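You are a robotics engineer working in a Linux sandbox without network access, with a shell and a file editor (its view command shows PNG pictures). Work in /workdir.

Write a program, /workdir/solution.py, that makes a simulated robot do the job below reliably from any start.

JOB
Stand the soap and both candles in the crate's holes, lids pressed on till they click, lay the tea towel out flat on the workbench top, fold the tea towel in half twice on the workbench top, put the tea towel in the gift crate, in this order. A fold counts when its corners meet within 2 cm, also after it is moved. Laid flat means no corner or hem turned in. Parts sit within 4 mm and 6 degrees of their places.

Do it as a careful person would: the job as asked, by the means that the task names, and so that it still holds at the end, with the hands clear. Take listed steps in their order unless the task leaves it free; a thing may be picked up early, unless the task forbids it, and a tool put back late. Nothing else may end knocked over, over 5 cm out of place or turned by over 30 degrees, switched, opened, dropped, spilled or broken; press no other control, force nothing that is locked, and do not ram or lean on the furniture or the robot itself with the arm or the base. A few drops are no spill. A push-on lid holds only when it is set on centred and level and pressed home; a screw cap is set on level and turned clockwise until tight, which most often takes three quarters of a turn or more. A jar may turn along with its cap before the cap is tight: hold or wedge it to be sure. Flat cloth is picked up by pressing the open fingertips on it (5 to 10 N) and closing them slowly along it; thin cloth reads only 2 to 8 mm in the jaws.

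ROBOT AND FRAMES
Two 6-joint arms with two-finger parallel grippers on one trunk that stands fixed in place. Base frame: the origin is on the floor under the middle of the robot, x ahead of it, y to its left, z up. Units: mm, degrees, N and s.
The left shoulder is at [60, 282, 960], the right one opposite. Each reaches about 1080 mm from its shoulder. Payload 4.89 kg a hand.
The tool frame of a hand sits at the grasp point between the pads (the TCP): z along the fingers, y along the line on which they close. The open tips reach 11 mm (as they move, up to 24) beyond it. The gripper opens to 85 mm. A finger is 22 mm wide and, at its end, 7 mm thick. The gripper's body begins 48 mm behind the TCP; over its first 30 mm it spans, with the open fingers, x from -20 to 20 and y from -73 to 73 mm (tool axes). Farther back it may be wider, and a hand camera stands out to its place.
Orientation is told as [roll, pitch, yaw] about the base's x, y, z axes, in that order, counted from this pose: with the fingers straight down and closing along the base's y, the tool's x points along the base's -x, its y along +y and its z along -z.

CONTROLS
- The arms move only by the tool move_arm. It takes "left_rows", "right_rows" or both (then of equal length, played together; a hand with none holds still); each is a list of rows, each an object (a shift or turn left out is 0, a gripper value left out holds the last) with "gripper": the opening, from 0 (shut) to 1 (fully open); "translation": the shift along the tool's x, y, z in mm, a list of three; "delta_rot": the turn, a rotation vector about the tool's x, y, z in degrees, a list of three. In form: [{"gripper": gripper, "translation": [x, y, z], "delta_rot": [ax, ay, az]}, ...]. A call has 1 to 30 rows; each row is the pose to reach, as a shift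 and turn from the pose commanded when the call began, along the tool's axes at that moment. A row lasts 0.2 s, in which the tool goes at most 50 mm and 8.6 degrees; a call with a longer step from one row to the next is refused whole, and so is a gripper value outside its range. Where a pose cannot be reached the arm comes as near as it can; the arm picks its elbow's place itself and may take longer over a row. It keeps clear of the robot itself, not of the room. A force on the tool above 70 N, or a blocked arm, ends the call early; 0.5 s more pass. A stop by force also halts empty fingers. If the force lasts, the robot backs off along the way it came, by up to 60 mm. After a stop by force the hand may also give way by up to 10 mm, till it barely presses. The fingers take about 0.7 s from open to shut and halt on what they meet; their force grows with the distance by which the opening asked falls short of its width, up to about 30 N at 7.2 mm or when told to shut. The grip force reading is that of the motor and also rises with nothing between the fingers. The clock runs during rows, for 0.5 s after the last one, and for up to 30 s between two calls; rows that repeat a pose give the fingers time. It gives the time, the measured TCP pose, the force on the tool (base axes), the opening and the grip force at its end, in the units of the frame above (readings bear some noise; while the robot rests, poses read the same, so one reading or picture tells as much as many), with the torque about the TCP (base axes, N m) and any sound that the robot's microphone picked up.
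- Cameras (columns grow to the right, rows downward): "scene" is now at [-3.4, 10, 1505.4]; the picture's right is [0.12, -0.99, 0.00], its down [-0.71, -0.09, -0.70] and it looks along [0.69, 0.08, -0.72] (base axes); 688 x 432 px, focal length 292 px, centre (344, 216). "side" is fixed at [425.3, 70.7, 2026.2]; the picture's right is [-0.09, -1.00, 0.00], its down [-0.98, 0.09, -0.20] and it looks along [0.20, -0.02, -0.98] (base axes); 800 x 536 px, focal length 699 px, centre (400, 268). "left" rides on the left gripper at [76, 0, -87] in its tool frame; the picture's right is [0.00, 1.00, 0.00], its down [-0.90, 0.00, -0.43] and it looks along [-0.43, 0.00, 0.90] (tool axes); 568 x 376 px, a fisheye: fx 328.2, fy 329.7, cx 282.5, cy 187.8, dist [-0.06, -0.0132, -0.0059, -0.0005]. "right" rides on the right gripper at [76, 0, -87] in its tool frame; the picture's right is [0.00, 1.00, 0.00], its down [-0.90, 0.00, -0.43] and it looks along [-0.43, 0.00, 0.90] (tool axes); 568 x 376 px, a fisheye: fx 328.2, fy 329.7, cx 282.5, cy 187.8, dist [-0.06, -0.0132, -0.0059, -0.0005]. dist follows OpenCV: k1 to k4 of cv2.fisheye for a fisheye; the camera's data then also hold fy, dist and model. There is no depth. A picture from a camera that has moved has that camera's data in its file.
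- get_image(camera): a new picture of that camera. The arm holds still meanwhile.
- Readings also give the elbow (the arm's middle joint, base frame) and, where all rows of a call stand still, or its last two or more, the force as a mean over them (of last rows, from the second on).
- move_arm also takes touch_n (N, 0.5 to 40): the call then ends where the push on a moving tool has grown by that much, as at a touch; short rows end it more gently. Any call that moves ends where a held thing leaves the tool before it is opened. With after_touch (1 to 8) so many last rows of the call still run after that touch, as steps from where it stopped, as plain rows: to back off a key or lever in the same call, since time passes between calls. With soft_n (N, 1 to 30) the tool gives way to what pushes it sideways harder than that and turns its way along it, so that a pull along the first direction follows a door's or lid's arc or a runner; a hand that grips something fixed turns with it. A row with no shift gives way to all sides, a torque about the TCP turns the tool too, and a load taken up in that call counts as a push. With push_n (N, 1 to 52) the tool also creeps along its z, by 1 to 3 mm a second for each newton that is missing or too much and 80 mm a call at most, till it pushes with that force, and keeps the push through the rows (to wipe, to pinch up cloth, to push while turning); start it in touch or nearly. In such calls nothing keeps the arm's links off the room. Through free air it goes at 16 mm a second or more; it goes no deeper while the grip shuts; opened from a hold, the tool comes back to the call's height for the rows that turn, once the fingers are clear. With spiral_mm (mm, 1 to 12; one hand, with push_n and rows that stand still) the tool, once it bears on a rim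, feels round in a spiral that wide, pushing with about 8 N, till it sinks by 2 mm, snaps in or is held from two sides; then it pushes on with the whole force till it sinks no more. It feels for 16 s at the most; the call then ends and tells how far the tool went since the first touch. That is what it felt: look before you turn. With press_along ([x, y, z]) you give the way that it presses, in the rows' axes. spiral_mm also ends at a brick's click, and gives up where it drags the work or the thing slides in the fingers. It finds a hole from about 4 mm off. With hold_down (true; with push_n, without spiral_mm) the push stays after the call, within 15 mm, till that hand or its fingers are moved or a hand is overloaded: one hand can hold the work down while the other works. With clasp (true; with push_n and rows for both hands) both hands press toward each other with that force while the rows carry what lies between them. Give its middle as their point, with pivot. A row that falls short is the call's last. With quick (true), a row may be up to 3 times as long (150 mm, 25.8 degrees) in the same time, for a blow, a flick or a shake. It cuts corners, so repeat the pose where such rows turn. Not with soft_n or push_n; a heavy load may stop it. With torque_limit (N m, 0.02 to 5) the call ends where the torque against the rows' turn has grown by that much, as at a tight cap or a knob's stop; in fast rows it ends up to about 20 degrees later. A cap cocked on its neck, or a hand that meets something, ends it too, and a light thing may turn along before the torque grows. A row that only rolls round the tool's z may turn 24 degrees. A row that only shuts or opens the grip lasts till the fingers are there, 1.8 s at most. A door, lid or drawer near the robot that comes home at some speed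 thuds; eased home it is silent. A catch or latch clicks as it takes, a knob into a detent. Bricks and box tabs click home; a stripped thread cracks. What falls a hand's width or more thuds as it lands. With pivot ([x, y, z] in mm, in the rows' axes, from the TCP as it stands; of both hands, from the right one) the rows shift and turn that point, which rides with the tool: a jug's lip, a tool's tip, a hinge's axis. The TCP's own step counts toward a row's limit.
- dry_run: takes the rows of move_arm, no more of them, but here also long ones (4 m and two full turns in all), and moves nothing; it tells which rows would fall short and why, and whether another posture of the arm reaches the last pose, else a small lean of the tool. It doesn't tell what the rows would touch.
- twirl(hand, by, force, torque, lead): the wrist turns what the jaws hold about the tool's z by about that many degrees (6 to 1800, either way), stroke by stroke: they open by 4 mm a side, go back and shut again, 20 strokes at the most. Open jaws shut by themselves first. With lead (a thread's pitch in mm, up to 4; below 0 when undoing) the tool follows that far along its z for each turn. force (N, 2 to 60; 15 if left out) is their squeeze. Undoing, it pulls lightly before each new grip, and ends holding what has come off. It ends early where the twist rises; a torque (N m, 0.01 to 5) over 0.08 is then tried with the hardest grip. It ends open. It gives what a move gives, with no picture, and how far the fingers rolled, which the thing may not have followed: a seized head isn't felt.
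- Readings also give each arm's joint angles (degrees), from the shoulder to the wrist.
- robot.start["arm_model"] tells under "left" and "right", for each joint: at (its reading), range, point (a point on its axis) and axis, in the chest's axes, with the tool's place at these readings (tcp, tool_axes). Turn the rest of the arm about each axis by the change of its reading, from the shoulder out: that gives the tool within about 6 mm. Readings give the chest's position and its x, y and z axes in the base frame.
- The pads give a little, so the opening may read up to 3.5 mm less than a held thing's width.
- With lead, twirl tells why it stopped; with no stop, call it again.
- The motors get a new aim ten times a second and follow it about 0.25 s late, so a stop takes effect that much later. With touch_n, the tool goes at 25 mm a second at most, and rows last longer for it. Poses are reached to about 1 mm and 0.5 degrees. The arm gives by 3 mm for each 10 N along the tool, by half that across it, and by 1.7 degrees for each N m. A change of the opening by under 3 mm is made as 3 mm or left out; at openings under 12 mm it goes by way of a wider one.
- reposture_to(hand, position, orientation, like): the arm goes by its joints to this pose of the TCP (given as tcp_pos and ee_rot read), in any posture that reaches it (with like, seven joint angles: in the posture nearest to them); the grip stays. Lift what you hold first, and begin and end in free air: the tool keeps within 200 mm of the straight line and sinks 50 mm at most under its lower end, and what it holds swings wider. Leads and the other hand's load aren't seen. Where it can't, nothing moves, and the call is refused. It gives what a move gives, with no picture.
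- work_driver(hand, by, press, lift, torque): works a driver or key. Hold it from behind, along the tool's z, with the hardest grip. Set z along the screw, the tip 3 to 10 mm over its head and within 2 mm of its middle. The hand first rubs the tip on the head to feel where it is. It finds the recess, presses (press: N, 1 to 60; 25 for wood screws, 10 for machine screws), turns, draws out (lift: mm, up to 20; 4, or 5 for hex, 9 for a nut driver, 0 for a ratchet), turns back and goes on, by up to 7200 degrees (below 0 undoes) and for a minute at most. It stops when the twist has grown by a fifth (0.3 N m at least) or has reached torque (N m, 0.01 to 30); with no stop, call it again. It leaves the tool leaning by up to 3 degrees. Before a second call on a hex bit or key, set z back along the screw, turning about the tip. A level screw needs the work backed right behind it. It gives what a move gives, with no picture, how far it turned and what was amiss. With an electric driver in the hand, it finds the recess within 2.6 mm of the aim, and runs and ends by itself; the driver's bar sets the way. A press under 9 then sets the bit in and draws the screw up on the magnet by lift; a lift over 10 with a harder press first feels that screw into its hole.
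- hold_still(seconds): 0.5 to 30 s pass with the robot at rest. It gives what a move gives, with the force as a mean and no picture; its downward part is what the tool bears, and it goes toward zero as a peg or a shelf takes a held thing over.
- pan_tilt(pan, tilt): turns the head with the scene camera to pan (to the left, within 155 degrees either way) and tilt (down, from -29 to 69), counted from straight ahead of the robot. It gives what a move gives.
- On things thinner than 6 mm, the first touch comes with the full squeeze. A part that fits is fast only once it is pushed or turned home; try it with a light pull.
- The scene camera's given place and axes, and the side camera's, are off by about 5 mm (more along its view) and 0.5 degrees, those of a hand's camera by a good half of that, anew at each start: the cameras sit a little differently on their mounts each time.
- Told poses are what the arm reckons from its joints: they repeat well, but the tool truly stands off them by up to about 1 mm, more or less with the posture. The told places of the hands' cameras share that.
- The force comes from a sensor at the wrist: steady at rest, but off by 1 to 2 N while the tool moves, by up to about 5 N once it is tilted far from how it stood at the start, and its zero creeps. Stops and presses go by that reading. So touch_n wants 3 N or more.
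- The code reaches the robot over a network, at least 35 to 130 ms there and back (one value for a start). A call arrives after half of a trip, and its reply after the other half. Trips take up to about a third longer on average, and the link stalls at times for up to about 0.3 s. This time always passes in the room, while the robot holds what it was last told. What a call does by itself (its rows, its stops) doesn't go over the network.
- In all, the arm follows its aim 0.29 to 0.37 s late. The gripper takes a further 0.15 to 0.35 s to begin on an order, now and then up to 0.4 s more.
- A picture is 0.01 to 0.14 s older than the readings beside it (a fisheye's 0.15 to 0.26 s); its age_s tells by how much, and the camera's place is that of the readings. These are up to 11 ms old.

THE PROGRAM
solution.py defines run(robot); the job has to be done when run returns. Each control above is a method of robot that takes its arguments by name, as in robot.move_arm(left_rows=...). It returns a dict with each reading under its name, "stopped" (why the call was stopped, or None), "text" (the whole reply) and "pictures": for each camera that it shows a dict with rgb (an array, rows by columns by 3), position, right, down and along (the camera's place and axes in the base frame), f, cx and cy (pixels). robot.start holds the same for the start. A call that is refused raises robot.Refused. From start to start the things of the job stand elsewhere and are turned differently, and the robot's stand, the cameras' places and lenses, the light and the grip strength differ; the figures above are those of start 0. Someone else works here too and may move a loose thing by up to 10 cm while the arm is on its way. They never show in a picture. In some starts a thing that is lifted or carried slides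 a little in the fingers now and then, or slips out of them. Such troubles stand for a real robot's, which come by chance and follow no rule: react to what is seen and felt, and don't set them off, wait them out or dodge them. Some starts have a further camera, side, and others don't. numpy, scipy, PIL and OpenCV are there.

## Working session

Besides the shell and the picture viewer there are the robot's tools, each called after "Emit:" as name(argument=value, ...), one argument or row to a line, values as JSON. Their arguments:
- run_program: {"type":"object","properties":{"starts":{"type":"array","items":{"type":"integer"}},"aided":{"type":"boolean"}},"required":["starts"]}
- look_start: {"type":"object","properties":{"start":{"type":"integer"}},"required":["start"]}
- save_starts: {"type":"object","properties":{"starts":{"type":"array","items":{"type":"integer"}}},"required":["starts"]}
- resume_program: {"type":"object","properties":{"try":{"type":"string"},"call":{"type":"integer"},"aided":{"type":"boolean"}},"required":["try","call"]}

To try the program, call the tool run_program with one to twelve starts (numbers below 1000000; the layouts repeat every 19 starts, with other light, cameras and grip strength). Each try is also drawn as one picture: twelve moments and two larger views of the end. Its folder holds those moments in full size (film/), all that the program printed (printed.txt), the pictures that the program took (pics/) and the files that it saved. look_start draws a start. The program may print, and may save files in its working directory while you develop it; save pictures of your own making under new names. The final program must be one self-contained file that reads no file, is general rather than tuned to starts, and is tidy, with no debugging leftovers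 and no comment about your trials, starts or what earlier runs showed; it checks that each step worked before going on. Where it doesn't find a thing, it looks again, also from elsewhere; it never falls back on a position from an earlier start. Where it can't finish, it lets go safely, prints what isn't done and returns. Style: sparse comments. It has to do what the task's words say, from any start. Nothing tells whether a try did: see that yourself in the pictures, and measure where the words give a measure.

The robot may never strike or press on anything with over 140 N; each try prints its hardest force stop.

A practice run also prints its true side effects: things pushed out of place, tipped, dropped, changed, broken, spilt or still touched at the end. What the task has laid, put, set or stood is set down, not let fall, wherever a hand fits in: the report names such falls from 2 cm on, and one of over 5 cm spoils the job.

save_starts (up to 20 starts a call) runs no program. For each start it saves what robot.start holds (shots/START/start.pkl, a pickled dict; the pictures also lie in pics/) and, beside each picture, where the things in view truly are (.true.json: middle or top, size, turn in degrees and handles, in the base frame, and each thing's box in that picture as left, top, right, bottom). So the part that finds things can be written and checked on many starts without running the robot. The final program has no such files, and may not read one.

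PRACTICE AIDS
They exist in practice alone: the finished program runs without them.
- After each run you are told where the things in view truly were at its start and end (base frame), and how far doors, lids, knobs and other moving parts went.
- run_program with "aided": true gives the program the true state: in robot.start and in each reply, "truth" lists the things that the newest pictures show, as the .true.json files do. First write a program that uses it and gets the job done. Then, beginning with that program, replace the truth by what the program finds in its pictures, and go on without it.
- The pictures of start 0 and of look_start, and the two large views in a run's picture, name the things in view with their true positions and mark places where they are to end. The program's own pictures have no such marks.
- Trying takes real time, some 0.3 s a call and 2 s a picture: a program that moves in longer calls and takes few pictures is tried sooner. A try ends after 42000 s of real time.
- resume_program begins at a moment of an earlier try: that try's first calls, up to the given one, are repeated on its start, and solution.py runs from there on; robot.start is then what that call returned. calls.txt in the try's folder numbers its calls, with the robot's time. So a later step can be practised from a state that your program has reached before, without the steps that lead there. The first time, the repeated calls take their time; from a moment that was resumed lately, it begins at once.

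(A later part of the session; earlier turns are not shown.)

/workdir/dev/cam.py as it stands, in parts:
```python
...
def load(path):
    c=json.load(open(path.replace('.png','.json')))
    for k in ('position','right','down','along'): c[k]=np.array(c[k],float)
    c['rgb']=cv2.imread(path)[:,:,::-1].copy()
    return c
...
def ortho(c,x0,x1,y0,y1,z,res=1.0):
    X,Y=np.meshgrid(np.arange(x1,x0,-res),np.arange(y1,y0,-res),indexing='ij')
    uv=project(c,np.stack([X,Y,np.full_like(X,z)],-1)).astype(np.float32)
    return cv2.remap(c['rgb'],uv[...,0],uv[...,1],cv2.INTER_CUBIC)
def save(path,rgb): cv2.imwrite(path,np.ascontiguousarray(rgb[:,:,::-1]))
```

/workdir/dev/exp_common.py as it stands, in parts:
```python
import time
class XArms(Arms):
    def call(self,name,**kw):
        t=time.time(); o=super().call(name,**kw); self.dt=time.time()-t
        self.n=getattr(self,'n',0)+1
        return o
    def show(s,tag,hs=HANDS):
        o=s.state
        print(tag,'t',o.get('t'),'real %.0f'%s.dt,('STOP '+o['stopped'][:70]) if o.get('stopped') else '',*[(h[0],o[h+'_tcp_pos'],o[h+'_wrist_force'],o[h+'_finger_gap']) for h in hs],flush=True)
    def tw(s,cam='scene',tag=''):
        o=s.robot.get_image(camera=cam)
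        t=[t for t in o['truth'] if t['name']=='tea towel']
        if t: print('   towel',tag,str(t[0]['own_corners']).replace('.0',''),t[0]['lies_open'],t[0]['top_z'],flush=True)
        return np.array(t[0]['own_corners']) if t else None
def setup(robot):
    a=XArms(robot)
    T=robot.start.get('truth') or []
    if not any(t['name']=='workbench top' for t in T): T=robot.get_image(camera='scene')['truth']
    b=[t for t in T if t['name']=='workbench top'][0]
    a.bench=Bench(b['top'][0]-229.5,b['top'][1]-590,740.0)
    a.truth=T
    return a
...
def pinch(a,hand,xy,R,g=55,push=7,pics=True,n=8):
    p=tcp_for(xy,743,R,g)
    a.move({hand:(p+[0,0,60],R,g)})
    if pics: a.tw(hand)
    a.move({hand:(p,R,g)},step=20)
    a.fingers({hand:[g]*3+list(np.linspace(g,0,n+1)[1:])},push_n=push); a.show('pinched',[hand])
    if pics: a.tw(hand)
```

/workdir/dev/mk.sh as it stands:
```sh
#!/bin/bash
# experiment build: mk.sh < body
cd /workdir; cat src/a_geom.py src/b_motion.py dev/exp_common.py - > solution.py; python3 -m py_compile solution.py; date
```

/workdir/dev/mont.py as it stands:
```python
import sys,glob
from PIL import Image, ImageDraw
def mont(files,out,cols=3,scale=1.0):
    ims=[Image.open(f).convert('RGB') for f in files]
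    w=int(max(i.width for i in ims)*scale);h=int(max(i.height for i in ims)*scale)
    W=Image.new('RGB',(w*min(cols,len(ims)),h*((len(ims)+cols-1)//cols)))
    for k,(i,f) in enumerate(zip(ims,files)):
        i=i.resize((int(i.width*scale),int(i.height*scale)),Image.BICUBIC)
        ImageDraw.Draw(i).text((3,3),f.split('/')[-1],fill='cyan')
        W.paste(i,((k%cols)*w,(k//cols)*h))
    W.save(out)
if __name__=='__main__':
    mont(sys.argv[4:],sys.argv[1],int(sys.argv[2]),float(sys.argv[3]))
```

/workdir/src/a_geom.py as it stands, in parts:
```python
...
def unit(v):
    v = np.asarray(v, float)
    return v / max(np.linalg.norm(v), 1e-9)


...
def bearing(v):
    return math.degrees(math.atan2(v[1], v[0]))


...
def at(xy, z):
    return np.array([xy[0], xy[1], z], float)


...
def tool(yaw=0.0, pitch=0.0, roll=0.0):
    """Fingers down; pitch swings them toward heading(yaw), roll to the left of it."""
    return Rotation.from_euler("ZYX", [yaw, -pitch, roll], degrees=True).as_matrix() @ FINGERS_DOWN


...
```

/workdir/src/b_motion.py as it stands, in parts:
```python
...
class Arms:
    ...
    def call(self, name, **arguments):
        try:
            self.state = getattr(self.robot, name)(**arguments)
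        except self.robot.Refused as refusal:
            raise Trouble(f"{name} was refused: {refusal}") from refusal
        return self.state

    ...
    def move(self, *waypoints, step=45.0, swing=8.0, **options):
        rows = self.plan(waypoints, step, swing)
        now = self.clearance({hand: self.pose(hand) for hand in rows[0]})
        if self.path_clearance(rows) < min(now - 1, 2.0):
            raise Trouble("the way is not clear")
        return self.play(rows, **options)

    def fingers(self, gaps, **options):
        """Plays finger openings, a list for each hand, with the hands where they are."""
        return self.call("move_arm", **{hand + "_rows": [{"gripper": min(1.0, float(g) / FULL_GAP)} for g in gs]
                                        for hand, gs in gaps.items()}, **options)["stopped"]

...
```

View /workdir/viz/m.png

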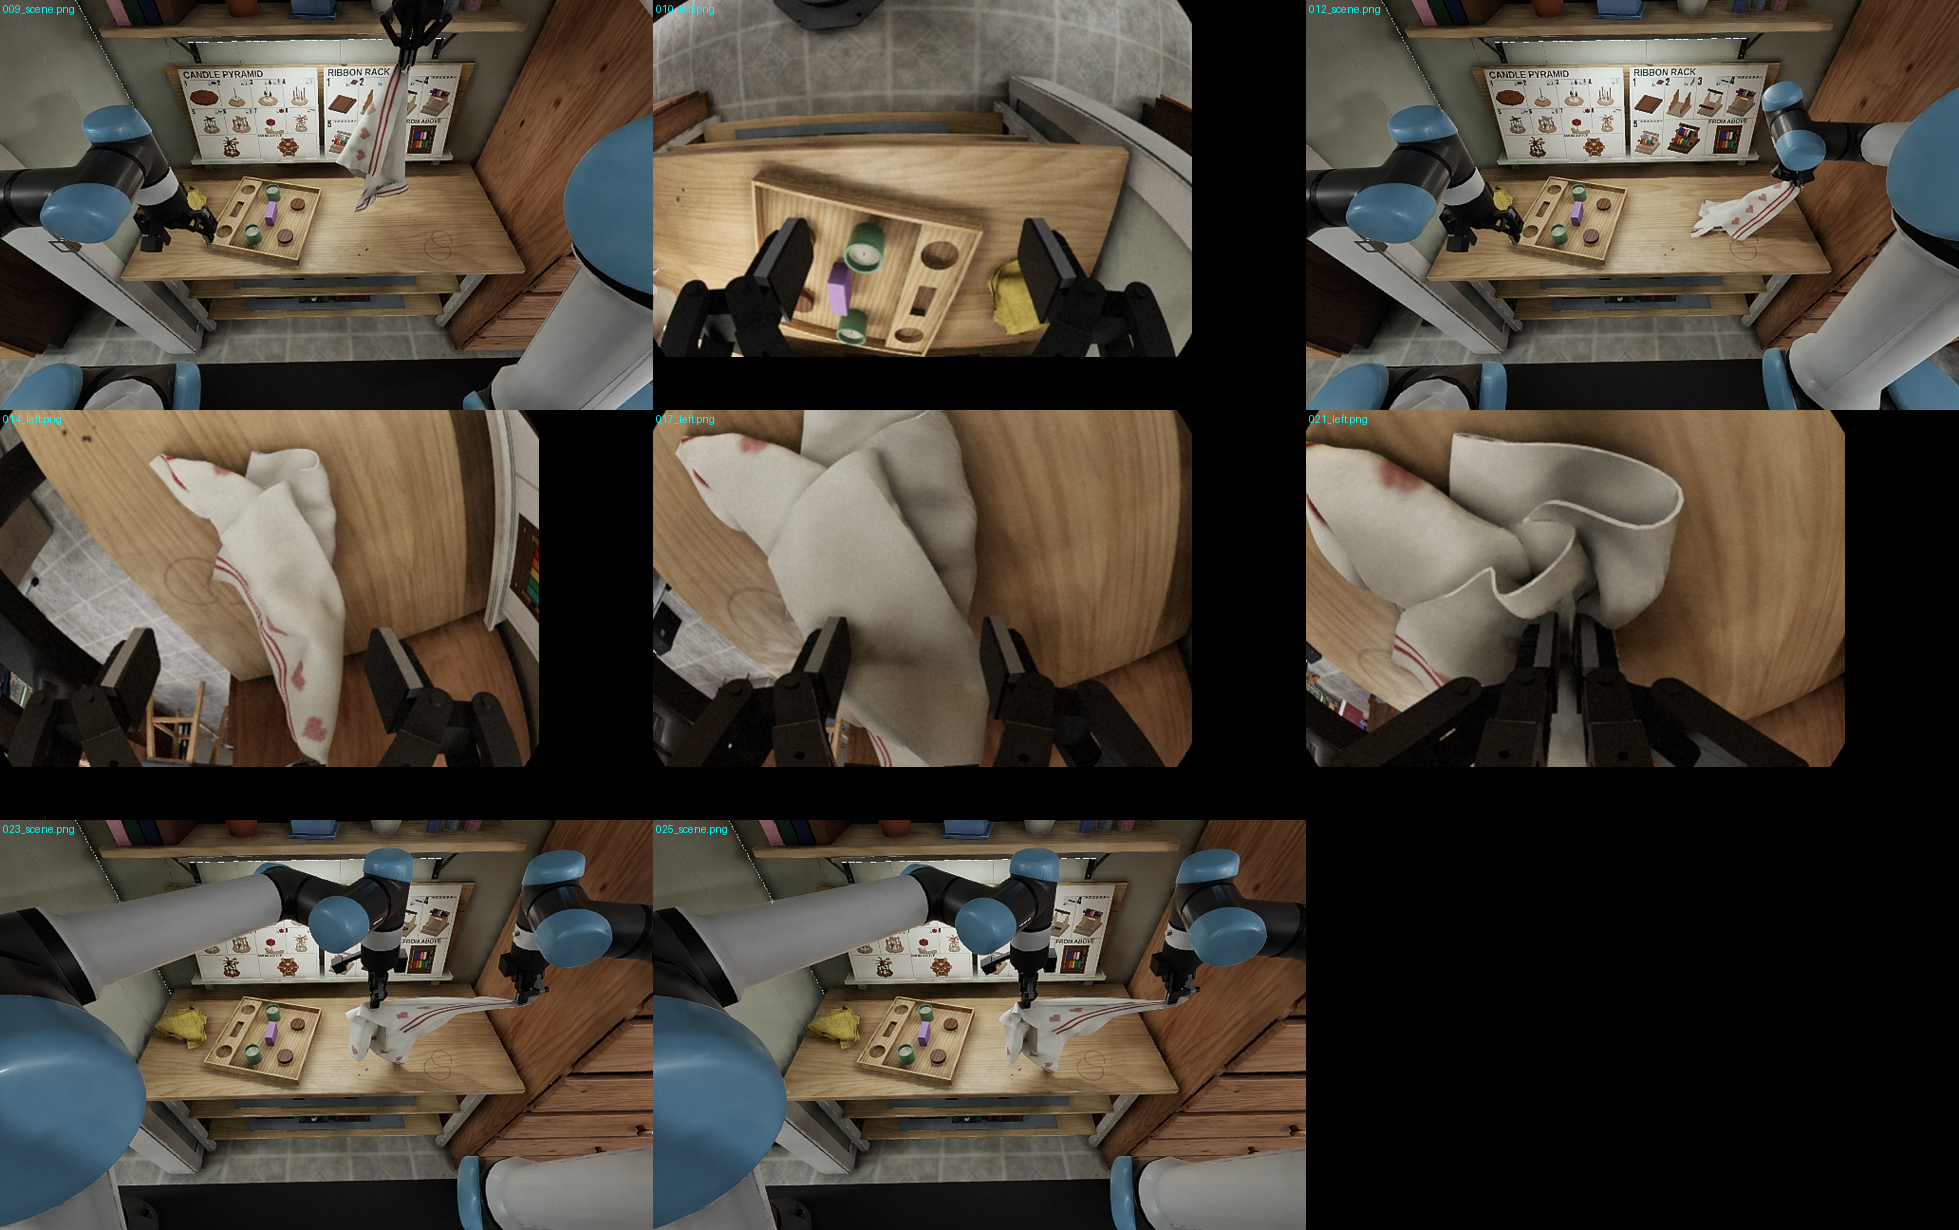

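View /workdir/viz/m2.png

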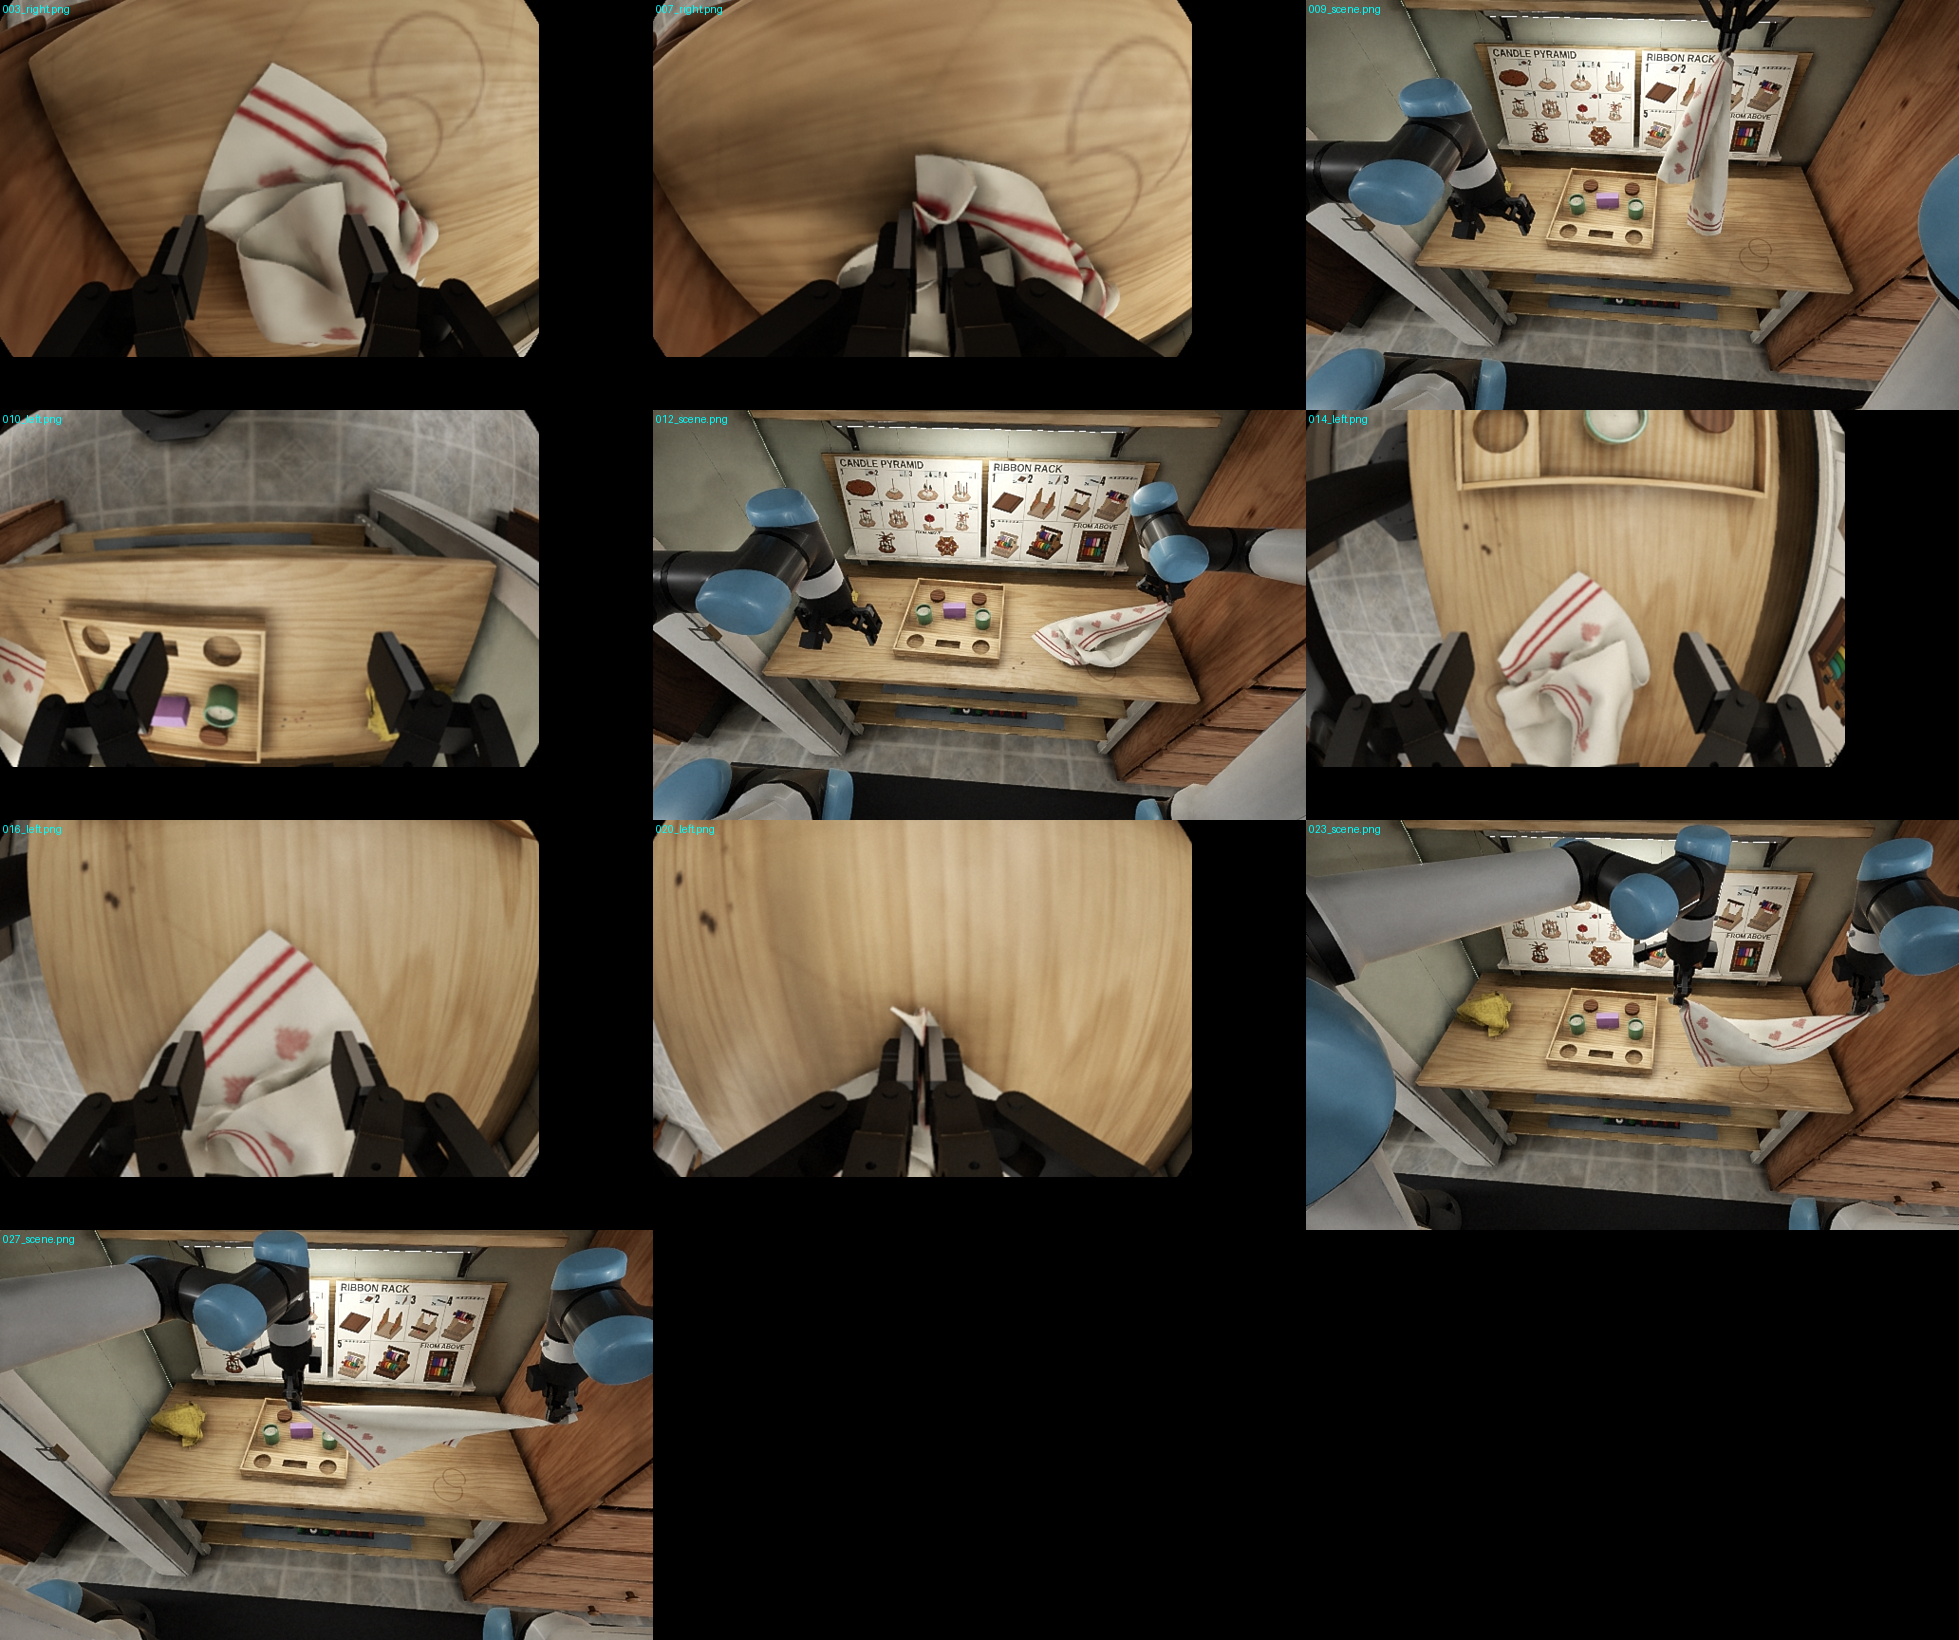

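```bash
cd /workdir; tail -5 runs/006_start7/calls.txt; dev/mk.sh <<'E'
def run(robot):
    a=setup(robot); B=a.bench; f=B.front
    a.show('start')
    RL,RR=tool(-90),tool(90,-35)
    a.move({'left':([f+50,10,1020],RL),'right':([f+50,-485,1020],RR)},step=30); a.tw()
    a.move({'left':([f+140,10,930],RL),'right':([f+140,-485,930],RR)},{'left':([f+260,0,850],RL),'right':([f+260,-485,830],RR)},
           {'left':([f+290,-70,800],RL),'right':([f+280,-485,810],RR)},step=25); a.show('laid'); a.tw()
    a.fingers({'left':[50]})
    a.move({'left':([f+200,-20,920],tool(-45),85)},{'left':([f+160,-100,1000],tool(0),85)}); a.tw('left')
    C=a.tw()
    c=C[2]; d=unit(unit(C[1][:2]-c[:2])+unit(C[3][:2]-c[:2])); xy=c[:2]+36*d; yaw=bearing(d); print(yaw)
    R=tool(yaw)
    pinch(a,'left',xy,R)
    x=f+30
    a.move({'left':(at(xy,850),R)},{'left':([x,-110,1100],tool(-90)),'right':([x,-450,1100],tool(90,-25))},step=35); a.show('up'); a.tw()
    a.move({'left':([x,40,1100],tool(-90))},step=5,touch_n=3); a.show('taut'); a.tw()
    a.call('hold_still',seconds=1); a.show('still'); a.tw()
E
```

```text
19 31.9 s move_arm
20 31.9 s get_image
21 38.7 s move_arm
22 40.0 s move_arm
23 40.0 s get_image
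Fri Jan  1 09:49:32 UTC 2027
```

Emit:
resume_program(
  try="runs/006_start7",
  call=22,
  aided=true,
)

```text
start 7: the program crashed; ended at 40 s after 0 calls; force stops 0; side effects: gift towel is still touched; picture: runs/007_start7/film.png
truly, at the start (base frame, mm): green potted candle middle [622.0, 48.0, 770.0], turned 88.0 degrees; green potted candle middle [628.0, 232.0, 770.0], turned 88.0 degrees; purple soap bar middle [652.0, 139.0, 770.0], turned 96.0 degrees; wooden candle lid middle [719.0, 67.0, 756.0], turned 88.0 degrees; wooden candle lid middle [725.0, 207.0, 756.0], turned 88.0 degrees; tea towel middle [622.0, -367.0, 764.0], its own corners [[595.0, -389.0, 741.0], [739.0, -345.0, 741.0], [620.0, -302.0, 776.0], [466.0, -385.0, 741.0]], 18% lying open; workbench top top [648.0, 60.0, 740.0], turned -90.0 degrees; gift crate top [672.0, 138.0, 746.0], turned 88.0 degrees; ribbon rack leaflet middle [851.0, -160.0, 991.0], turned -90.0 degrees; candle pyramid leaflet middle [851.0, 280.0, 991.0], turned -90.0 degrees; gift crate middle [637.0, 140.0, 756.0], turned 88.0 degrees
truly, at the end (base frame, mm): green potted candle middle [622.0, 48.0, 770.0], turned 88.0 degrees; green potted candle middle [628.0, 232.0, 770.0], turned 88.0 degrees; purple soap bar middle [652.0, 139.0, 770.0], turned 96.0 degrees; wooden candle lid middle [719.0, 67.0, 756.0], turned 88.0 degrees; wooden candle lid middle [725.0, 207.0, 756.0], turned 88.0 degrees; tea towel middle [485.0, -161.0, 992.0], its own corners [[529.0, -281.0, 877.0], [489.0, 137.0, 1051.0], [477.0, -65.0, 820.0], [463.0, -451.0, 1056.0]], 18% lying open; workbench top top [648.0, 60.0, 740.0], turned -90.0 degrees; gift crate top [672.0, 138.0, 746.0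], turned 88.0 degrees; gift crate middle [637.0, 140.0, 756.0], turned 88.0 degrees; candle pyramid leaflet middle [851.0, 280.0, 991.0], turned -90.0 degrees
Traceback (most recent call last):
  File "solution.py", line 301, in run
    a.show('start')
    ~~~~~~^^^^^^^^^
  File "solution.py", line 269, in show
    print(tag,'t',o.get('t'),'real %.0f'%s.dt,('STOP '+o['stopped'][:70]) if o.get('stopped') else '',*[(h[0],o[h+'_tcp_pos'],o[h+'_wrist_force'],o[h+'_finger_gap']) for h in hs],flush=True)
                                         ^^^^
AttributeError: 'XArms' object has no attribute 'dt'
```

```bash
cd /workdir; sed -i 's/^class XArms(Arms):/class XArms(Arms):\n    dt=0/' dev/exp_common.py solution.py
```

```text
(no output)
```

Emit:
resume_program(
  try="runs/006_start7",
  call=22,
  aided=true,
)

```text
start 7: the program ran to its end; ended at 67 s after 19 calls; force stops 0; side effects: gift towel is still touched; picture: runs/008_start7/film.png
truly, at the start (base frame, mm): green potted candle middle [622.0, 48.0, 770.0], turned 88.0 degrees; green potted candle middle [628.0, 232.0, 770.0], turned 88.0 degrees; purple soap bar middle [652.0, 139.0, 770.0], turned 96.0 degrees; wooden candle lid middle [719.0, 67.0, 756.0], turned 88.0 degrees; wooden candle lid middle [725.0, 207.0, 756.0], turned 88.0 degrees; tea towel middle [622.0, -367.0, 764.0], its own corners [[595.0, -389.0, 741.0], [739.0, -345.0, 741.0], [620.0, -302.0, 776.0], [466.0, -385.0, 741.0]], 18% lying open; workbench top top [648.0, 60.0, 740.0], turned -90.0 degrees; gift crate top [672.0, 138.0, 746.0], turned 88.0 degrees; ribbon rack leaflet middle [851.0, -160.0, 991.0], turned -90.0 degrees; candle pyramid leaflet middle [851.0, 280.0, 991.0], turned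 -90.0 degrees; gift crate middle [637.0, 140.0, 756.0], turned 88.0 degrees
truly, at the end (base frame, mm): green potted candle middle [622.0, 48.0, 770.0], turned 88.0 degrees; green potted candle middle [628.0, 232.0, 770.0], turned 88.0 degrees; purple soap bar middle [652.0, 139.0, 770.0], turned 96.0 degrees; wooden candle lid middle [719.0, 67.0, 756.0], turned 88.0 degrees; wooden candle lid middle [725.0, 207.0, 756.0], turned 88.0 degrees; tea towel middle [463.0, -281.0, 971.0], its own corners [[481.0, -347.0, 899.0], [442.0, -88.0, 795.0], [452.0, -49.0, 1075.0], [434.0, -492.0, 1104.0]], 14% lying open; workbench top top [648.0, 60.0, 740.0], turned -90.0 degrees; gift crate top [672.0, 138.0, 746.0], turned 88.0 degrees; ribbon rack leaflet middle [851.0, -160.0, 991.0], turned -90.0 degrees; gift crate middle [637.0, 140.0, 756.0], turned 88.0 degrees
start t 40.0 real 0  ('l', [478.5, 109.7, 1060.1], [-0.1, -4.1, -0.4], 2.3) ('r', [478.8, -409.3, 1059.9], [-0.7, 3.5, 0.4], 2.3)
   towel  [[511, -375, 824], [478, 38, 1010], [455, -154, 773], [452, -527, 1028]] 0.17 1031.0
laid t 45.6 real 36  ('l', [708.1, -72.1, 799.9], [0.3, -0.1, 0.0], 2.3) ('r', [697.6, -485.5, 808.8], [-1.6, 0.3, 1.6], 2.3)
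   towel  [[626, -377, 741], [718, -45, 790], [488, -159, 741], [685, -527, 821]] 0.41 821.0
   towel  [[626, -377, 741], [742, -28, 741], [488, -159, 741], [685, -527, 821]] 0.42 821.0
   towel  [[626, -377, 741], [742, -28, 741], [488, -159, 741], [685, -527, 821]] 0.42 821.0
-17.278181615579857
   towel  [[626, -377, 741], [742, -28, 741], [488, -159, 741], [685, -527, 821]] 0.42 821.0
pinched t 59.0 real 31  ('l', [523.4, -170.2, 765.5], [1.7, -2.0, 5.7], 2.3)
   towel  [[627, -377, 742], [743, -28, 741], [490, -154, 750], [685, -527, 821]] 0.38 821.0
up t 62.7 real 24  ('l', [448.5, -110.5, 1096.4], [0.2, -0.7, -0.8], 2.3) ('r', [448.0, -450.2, 1099.4], [-0.9, 0.3, 0.7], 2.3)
   towel  [[495, -338, 885], [455, -86, 798], [452, -74, 1075], [436, -493, 1105]] 0.17 1106.0
taut t 64.8 real 13 STOP stopped in row 7 (left hand): the force on the tool changed by as much ('l', [448.2, -85.4, 1097.4], [0.1, -2.9, 0.0], 2.3) ('r', [447.8, -448.3, 1099.7], [-1.2, 2.7, 0.9], 2.3)
   towel  [[477, -349, 898], [439, -92, 795], [452, -49, 1075], [434, -492, 1104]] 0.14 1106.0
still t 66.5 real 9  ('l', [448.3, -85.7, 1097.6], [0.4, -2.8, -0.1], 2.3) ('r', [447.9, -448.6, 1099.6], [-1.4, 2.7, 0.6], 2.3)
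   towel  [[480, -347, 899], [442, -88, 795], [452, -49, 1075], [434, -492, 1104]] 0.14 1106.0
```

```bash
cd /workdir; ls runs/008_start7/pics/*.png; cat runs/008_start7/calls.txt | tail -20;  python3 dev/mont.py viz/m.png 3 0.95 $(ls runs/008_start7/pics/*.png | tail -9)
```

```text
runs/008_start7/pics/031_scene.png
runs/008_start7/pics/033_scene.png
runs/008_start7/pics/036_left.png
runs/008_start7/pics/037_scene.png
runs/008_start7/pics/039_left.png
runs/008_start7/pics/043_left.png
runs/008_start7/pics/045_scene.png
runs/008_start7/pics/047_scene.png
runs/008_start7/pics/049_scene.png
22 40.0 s move_arm
23 41.5 s move_arm
24 41.5 s get_image
25 45.6 s move_arm
26 45.7 s get_image
27 47.4 s move_arm
28 50.5 s move_arm
29 50.5 s get_image
30 50.6 s get_image
31 52.3 s move_arm
32 52.4 s get_image
33 53.9 s move_arm
34 59.0 s move_arm
35 59.0 s get_image
36 62.7 s move_arm
37 62.8 s get_image
38 64.8 s move_arm
39 64.9 s get_image
40 66.5 s hold_still
41 66.5 s get_image
```

View /workdir/viz/m.png

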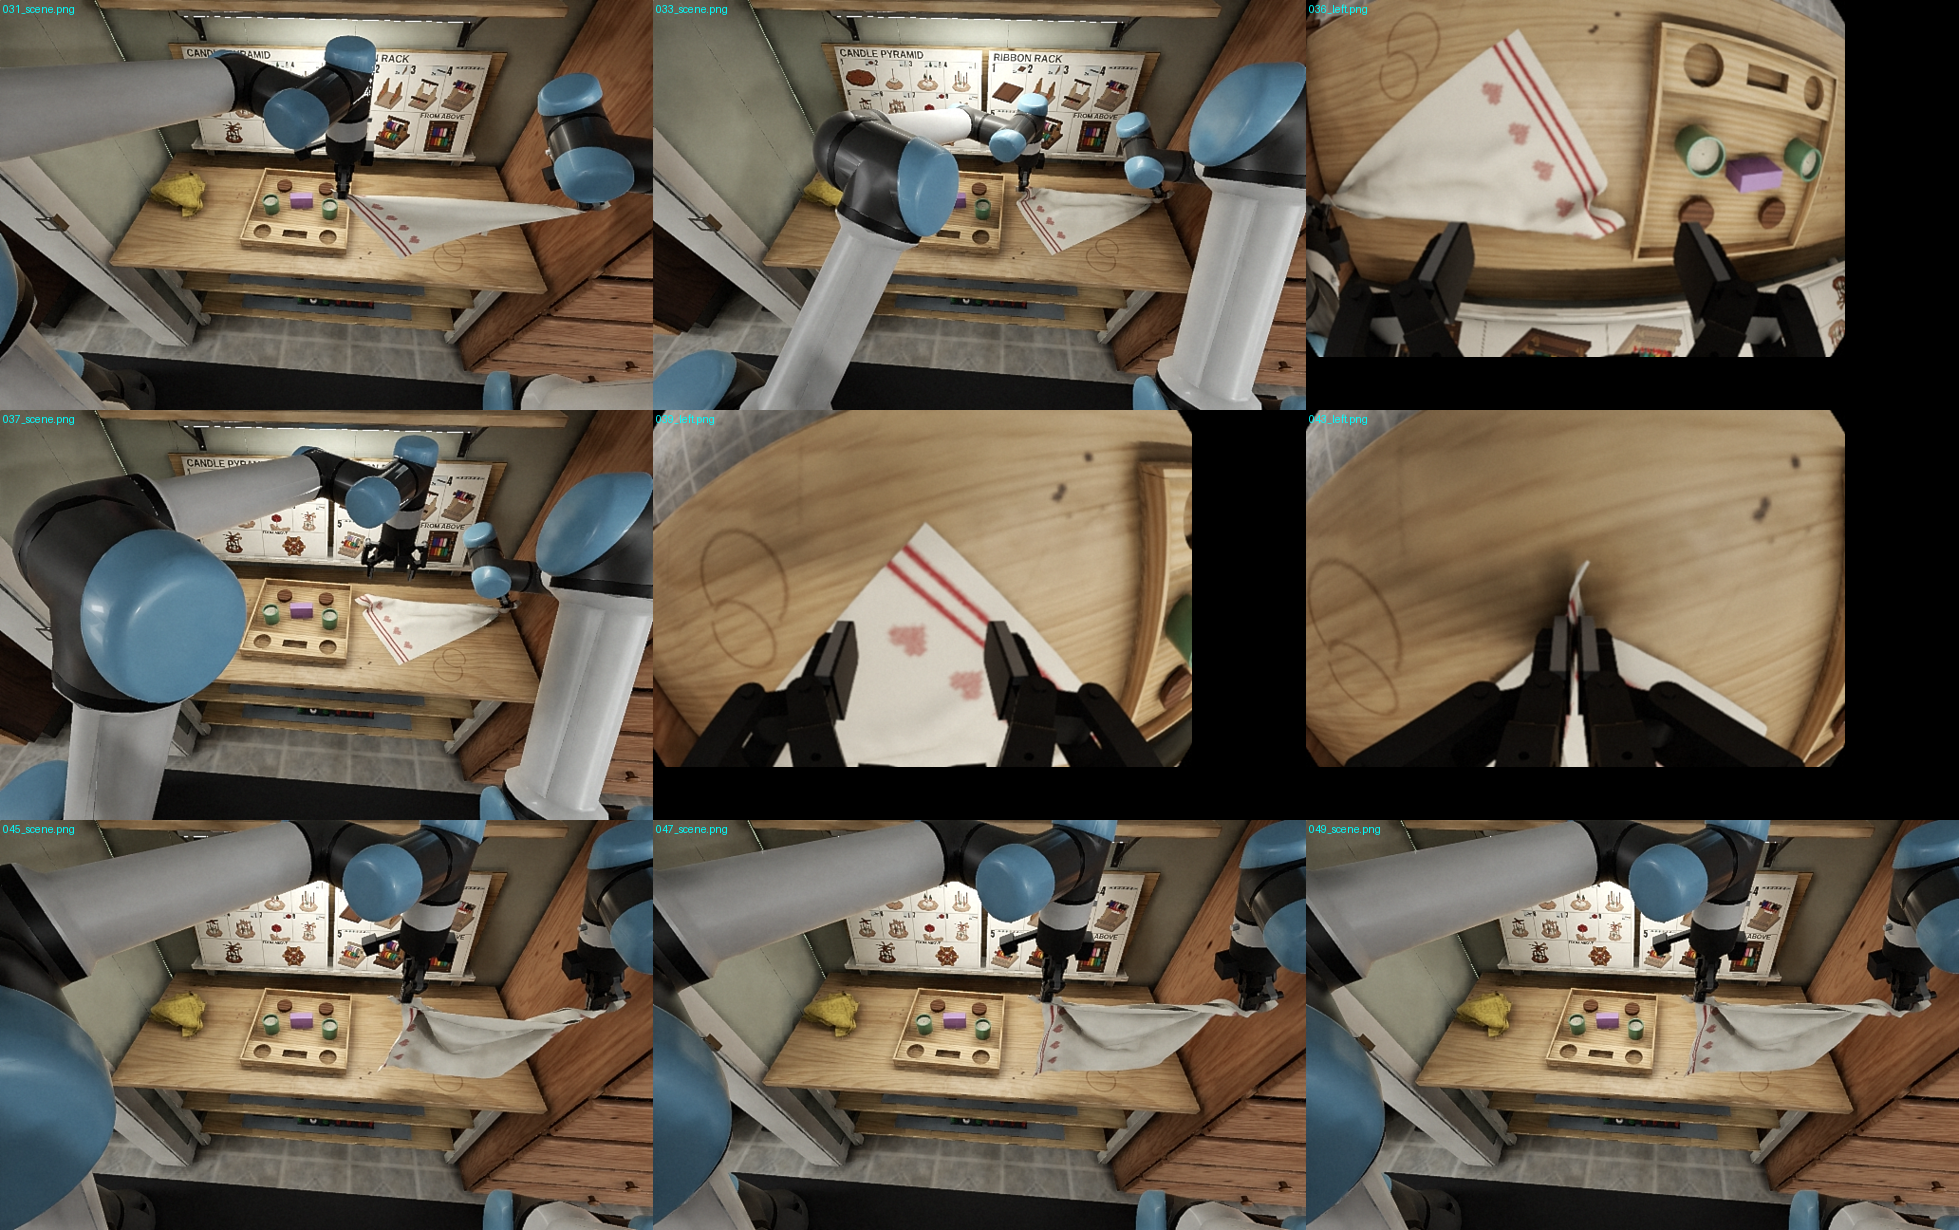

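```bash
cd /workdir; cat > dev/room.py <<'E'
import json,glob,numpy as np,cv2
def things(s):
    T=[]
    for f in glob.glob(f'shots/{s}/pics/*.true.json'): T+=json.load(open(f))['things']
    return T
def rect(c,a,w,h):
    u=np.array([np.cos(np.radians(a)),np.sin(np.radians(a))]);v=np.array([-u[1],u[0]])
    return np.array([c+i*w/2*u+j*h/2*v for i,j in((1,1),(-1,1),(-1,-1),(1,-1))])
def sep(P,Q):
    best=-1e9
    for A,B in((P,Q),(Q,P)):
        for i in range(4):
            e=A[(i+1)%4]-A[i];n=np.array([e[1],-e[0]])/np.linalg.norm(e)
            best=max(best,((B-A[i])@n).min())
    return best
if __name__=='__main__':
  W=np.full((250*5,480*4,3),255,np.uint8)
  for s in range(19):
    T=things(s);b=[t for t in T if t['name']=='workbench top'][0]['top'];c=[t for t in T if t['name']=='gift crate' and 'centre' in t][0]
    o=np.array([b[0]-229.5,b[1]-590]);Q=rect(np.array(c['centre'][:2])-o,c['yaw'],306,304)
    best=(-1e9,)
    for a in range(-20,21,2):
        for x in range(150,300,5):
            for y in range(230,340,2):
                P=rect(np.array([x,y]),90+a,500,300)
                m=min(P[:,0].min(),430-P[:,0].max(),P[:,1].min(),sep(P,Q))
                if m>best[0]+0.5 or (m>best[0] and abs(a)<abs(best[1])): best=(m,a,x,y,P)
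    print(s,'bench',o,'crate',np.array(c['centre'][:2])-o,c['yaw'],'free',Q[:,1].min().round(),'best margin',np.round(best[:4],1))
    f=lambda P:np.column_stack([(s%4)*480+470-P[:,1]*.38,(s//4)*250+220-P[:,0]*.38]).astype(np.int32)
    cv2.polylines(W,[f(rect(np.array([229.5,590]),0,459,1180)),f(Q)],True,(0,0,0));cv2.polylines(W,[f(best[4])],True,(0,0,255));cv2.putText(W,str(s),((s%4)*480+30,(s//4)*250+80),0,1,(0,0,0))
  cv2.imwrite('viz/m.png',W)
E
python3 dev/room.py
```

```text
0 bench [ 568.5 -530. ] crate [212.5 719. ] 78.0 free 538.0 best margin [ 19.3   0.  170.  270. ]
1 bench [ 518.5 -380. ] crate [215.5 779. ] -171.0 free 605.0 best margin [ 52.   0. 205. 302.]
2 bench [ 418.5 -580. ] crate [204.5 778. ] -14.0 free 594.0 best margin [ 46.   0. 200. 296.]
3 bench [ 468.5 -480. ] crate [186.5 679. ] -99.0 free 504.0 best margin [  2.   0. 155. 252.]
4 bench [ 518.5 -480. ] crate [197.5 810. ] 86.0 free 647.0 best margin [ 65.   0. 215. 316.]
5 bench [ 518.5 -480. ] crate [184.5 676. ] -173.0 free 506.0 best margin [  6.9   0.  270.  258. ]
6 bench [ 418.5 -430. ] crate [213.5 757. ] 91.0 free 601.0 best margin [ 50.   0. 200. 300.]
7 bench [ 418.5 -530. ] crate [218.5 670. ] 88.0 free 512.0 best margin [  6.4  -2.  165.  262. ]
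8 bench [ 518.5 -480. ] crate [205.5 653. ] 31.0 free 444.0 best margin [-29.4   4.  285.  232. ]
9 bench [ 468.5 -480. ] crate [218.5 712. ] -5.0 free 547.0 best margin [ 24.   0. 175. 274.]
10 bench [ 418.5 -480. ] crate [186.5 800. ] -90.0 free 647.0 best margin [ 65.   0. 215. 316.]
11 bench [ 467.5 -380. ] crate [225.5 789. ] 78.0 free 608.0 best margin [ 53.7   0.  205.  304. ]
12 bench [ 418.5 -480. ] crate [211.5 653. ] 101.0 free 474.0 best margin [ -9.6   0.  285.  242. ]
13 bench [ 418.5 -380. ] crate [237.5 762. ] -90.0 free 609.0 best margin [ 54.   0. 205. 304.]
14 bench [ 418.5 -430. ] crate [225.5 692. ] 86.0 free 529.0 best margin [ 16.   0. 170. 266.]
15 bench [ 468.5 -480. ] crate [224.5 755. ] 171.0 free 581.0 best margin [ 40.1  -4.  210.  300. ]
16 bench [ 568.5 -480. ] crate [186.5 800. ] -90.0 free 647.0 best margin [ 65.   0. 215. 316.]
17 bench [ 468.5 -530. ] crate [213.5 651. ] -48.0 free 436.0 best margin [-36.4   6.  290.  230. ]
18 bench [ 417.5 -530. ] crate [165.5 751. ] 4.0 free 589.0 best margin [ 46.   0. 225. 296.]
```

```bash
cd /workdir; python3 - <<'E'
import sys; sys.path.insert(0,'dev')
from cam import *
c=load('runs/008_start7/pics/039_left.png')
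o=ortho(c,440,640,-280,-60,741,0.4)
c=load('runs/008_start7/pics/036_left.png')
o2=ortho(c,430,830,-540,20,741,0.8)
top=np.hstack([o[:500],o2[:500]])
rows=[]
tiles=[]
import pickle
from room import things
for s in range(0,19):
    st=pickle.load(open(f'shots/{s}/start.pkl','rb'));b=[t for t in things(s) if t['name']=='workbench top'][0]['top']
    for cam in ('right',):
        o=ortho(st['pictures'][cam],b[0]-230,b[0]+170,b[1]-590,b[1]-90,741,2.0).astype(np.float32)+4
        q=np.log(o[...,0]/o[...,2])
        r=np.log(o[...,0]/o[...,1])-0.45*q
        tiles.append(np.vstack([o-4,np.dstack([np.clip(q*255,0,255)]*3)]).astype(np.uint8))
tiles.append(tiles[0]*0)
g=np.vstack([np.hstack(tiles[i*7:(i+1)*7]) for i in range(2)])
W=np.zeros((500+g.shape[0],g.shape[1],3),np.uint8);W[:500,:top.shape[1]]=top;W[500:]=g
save('viz/m.png',W)
E
```

```text
(no output)
```

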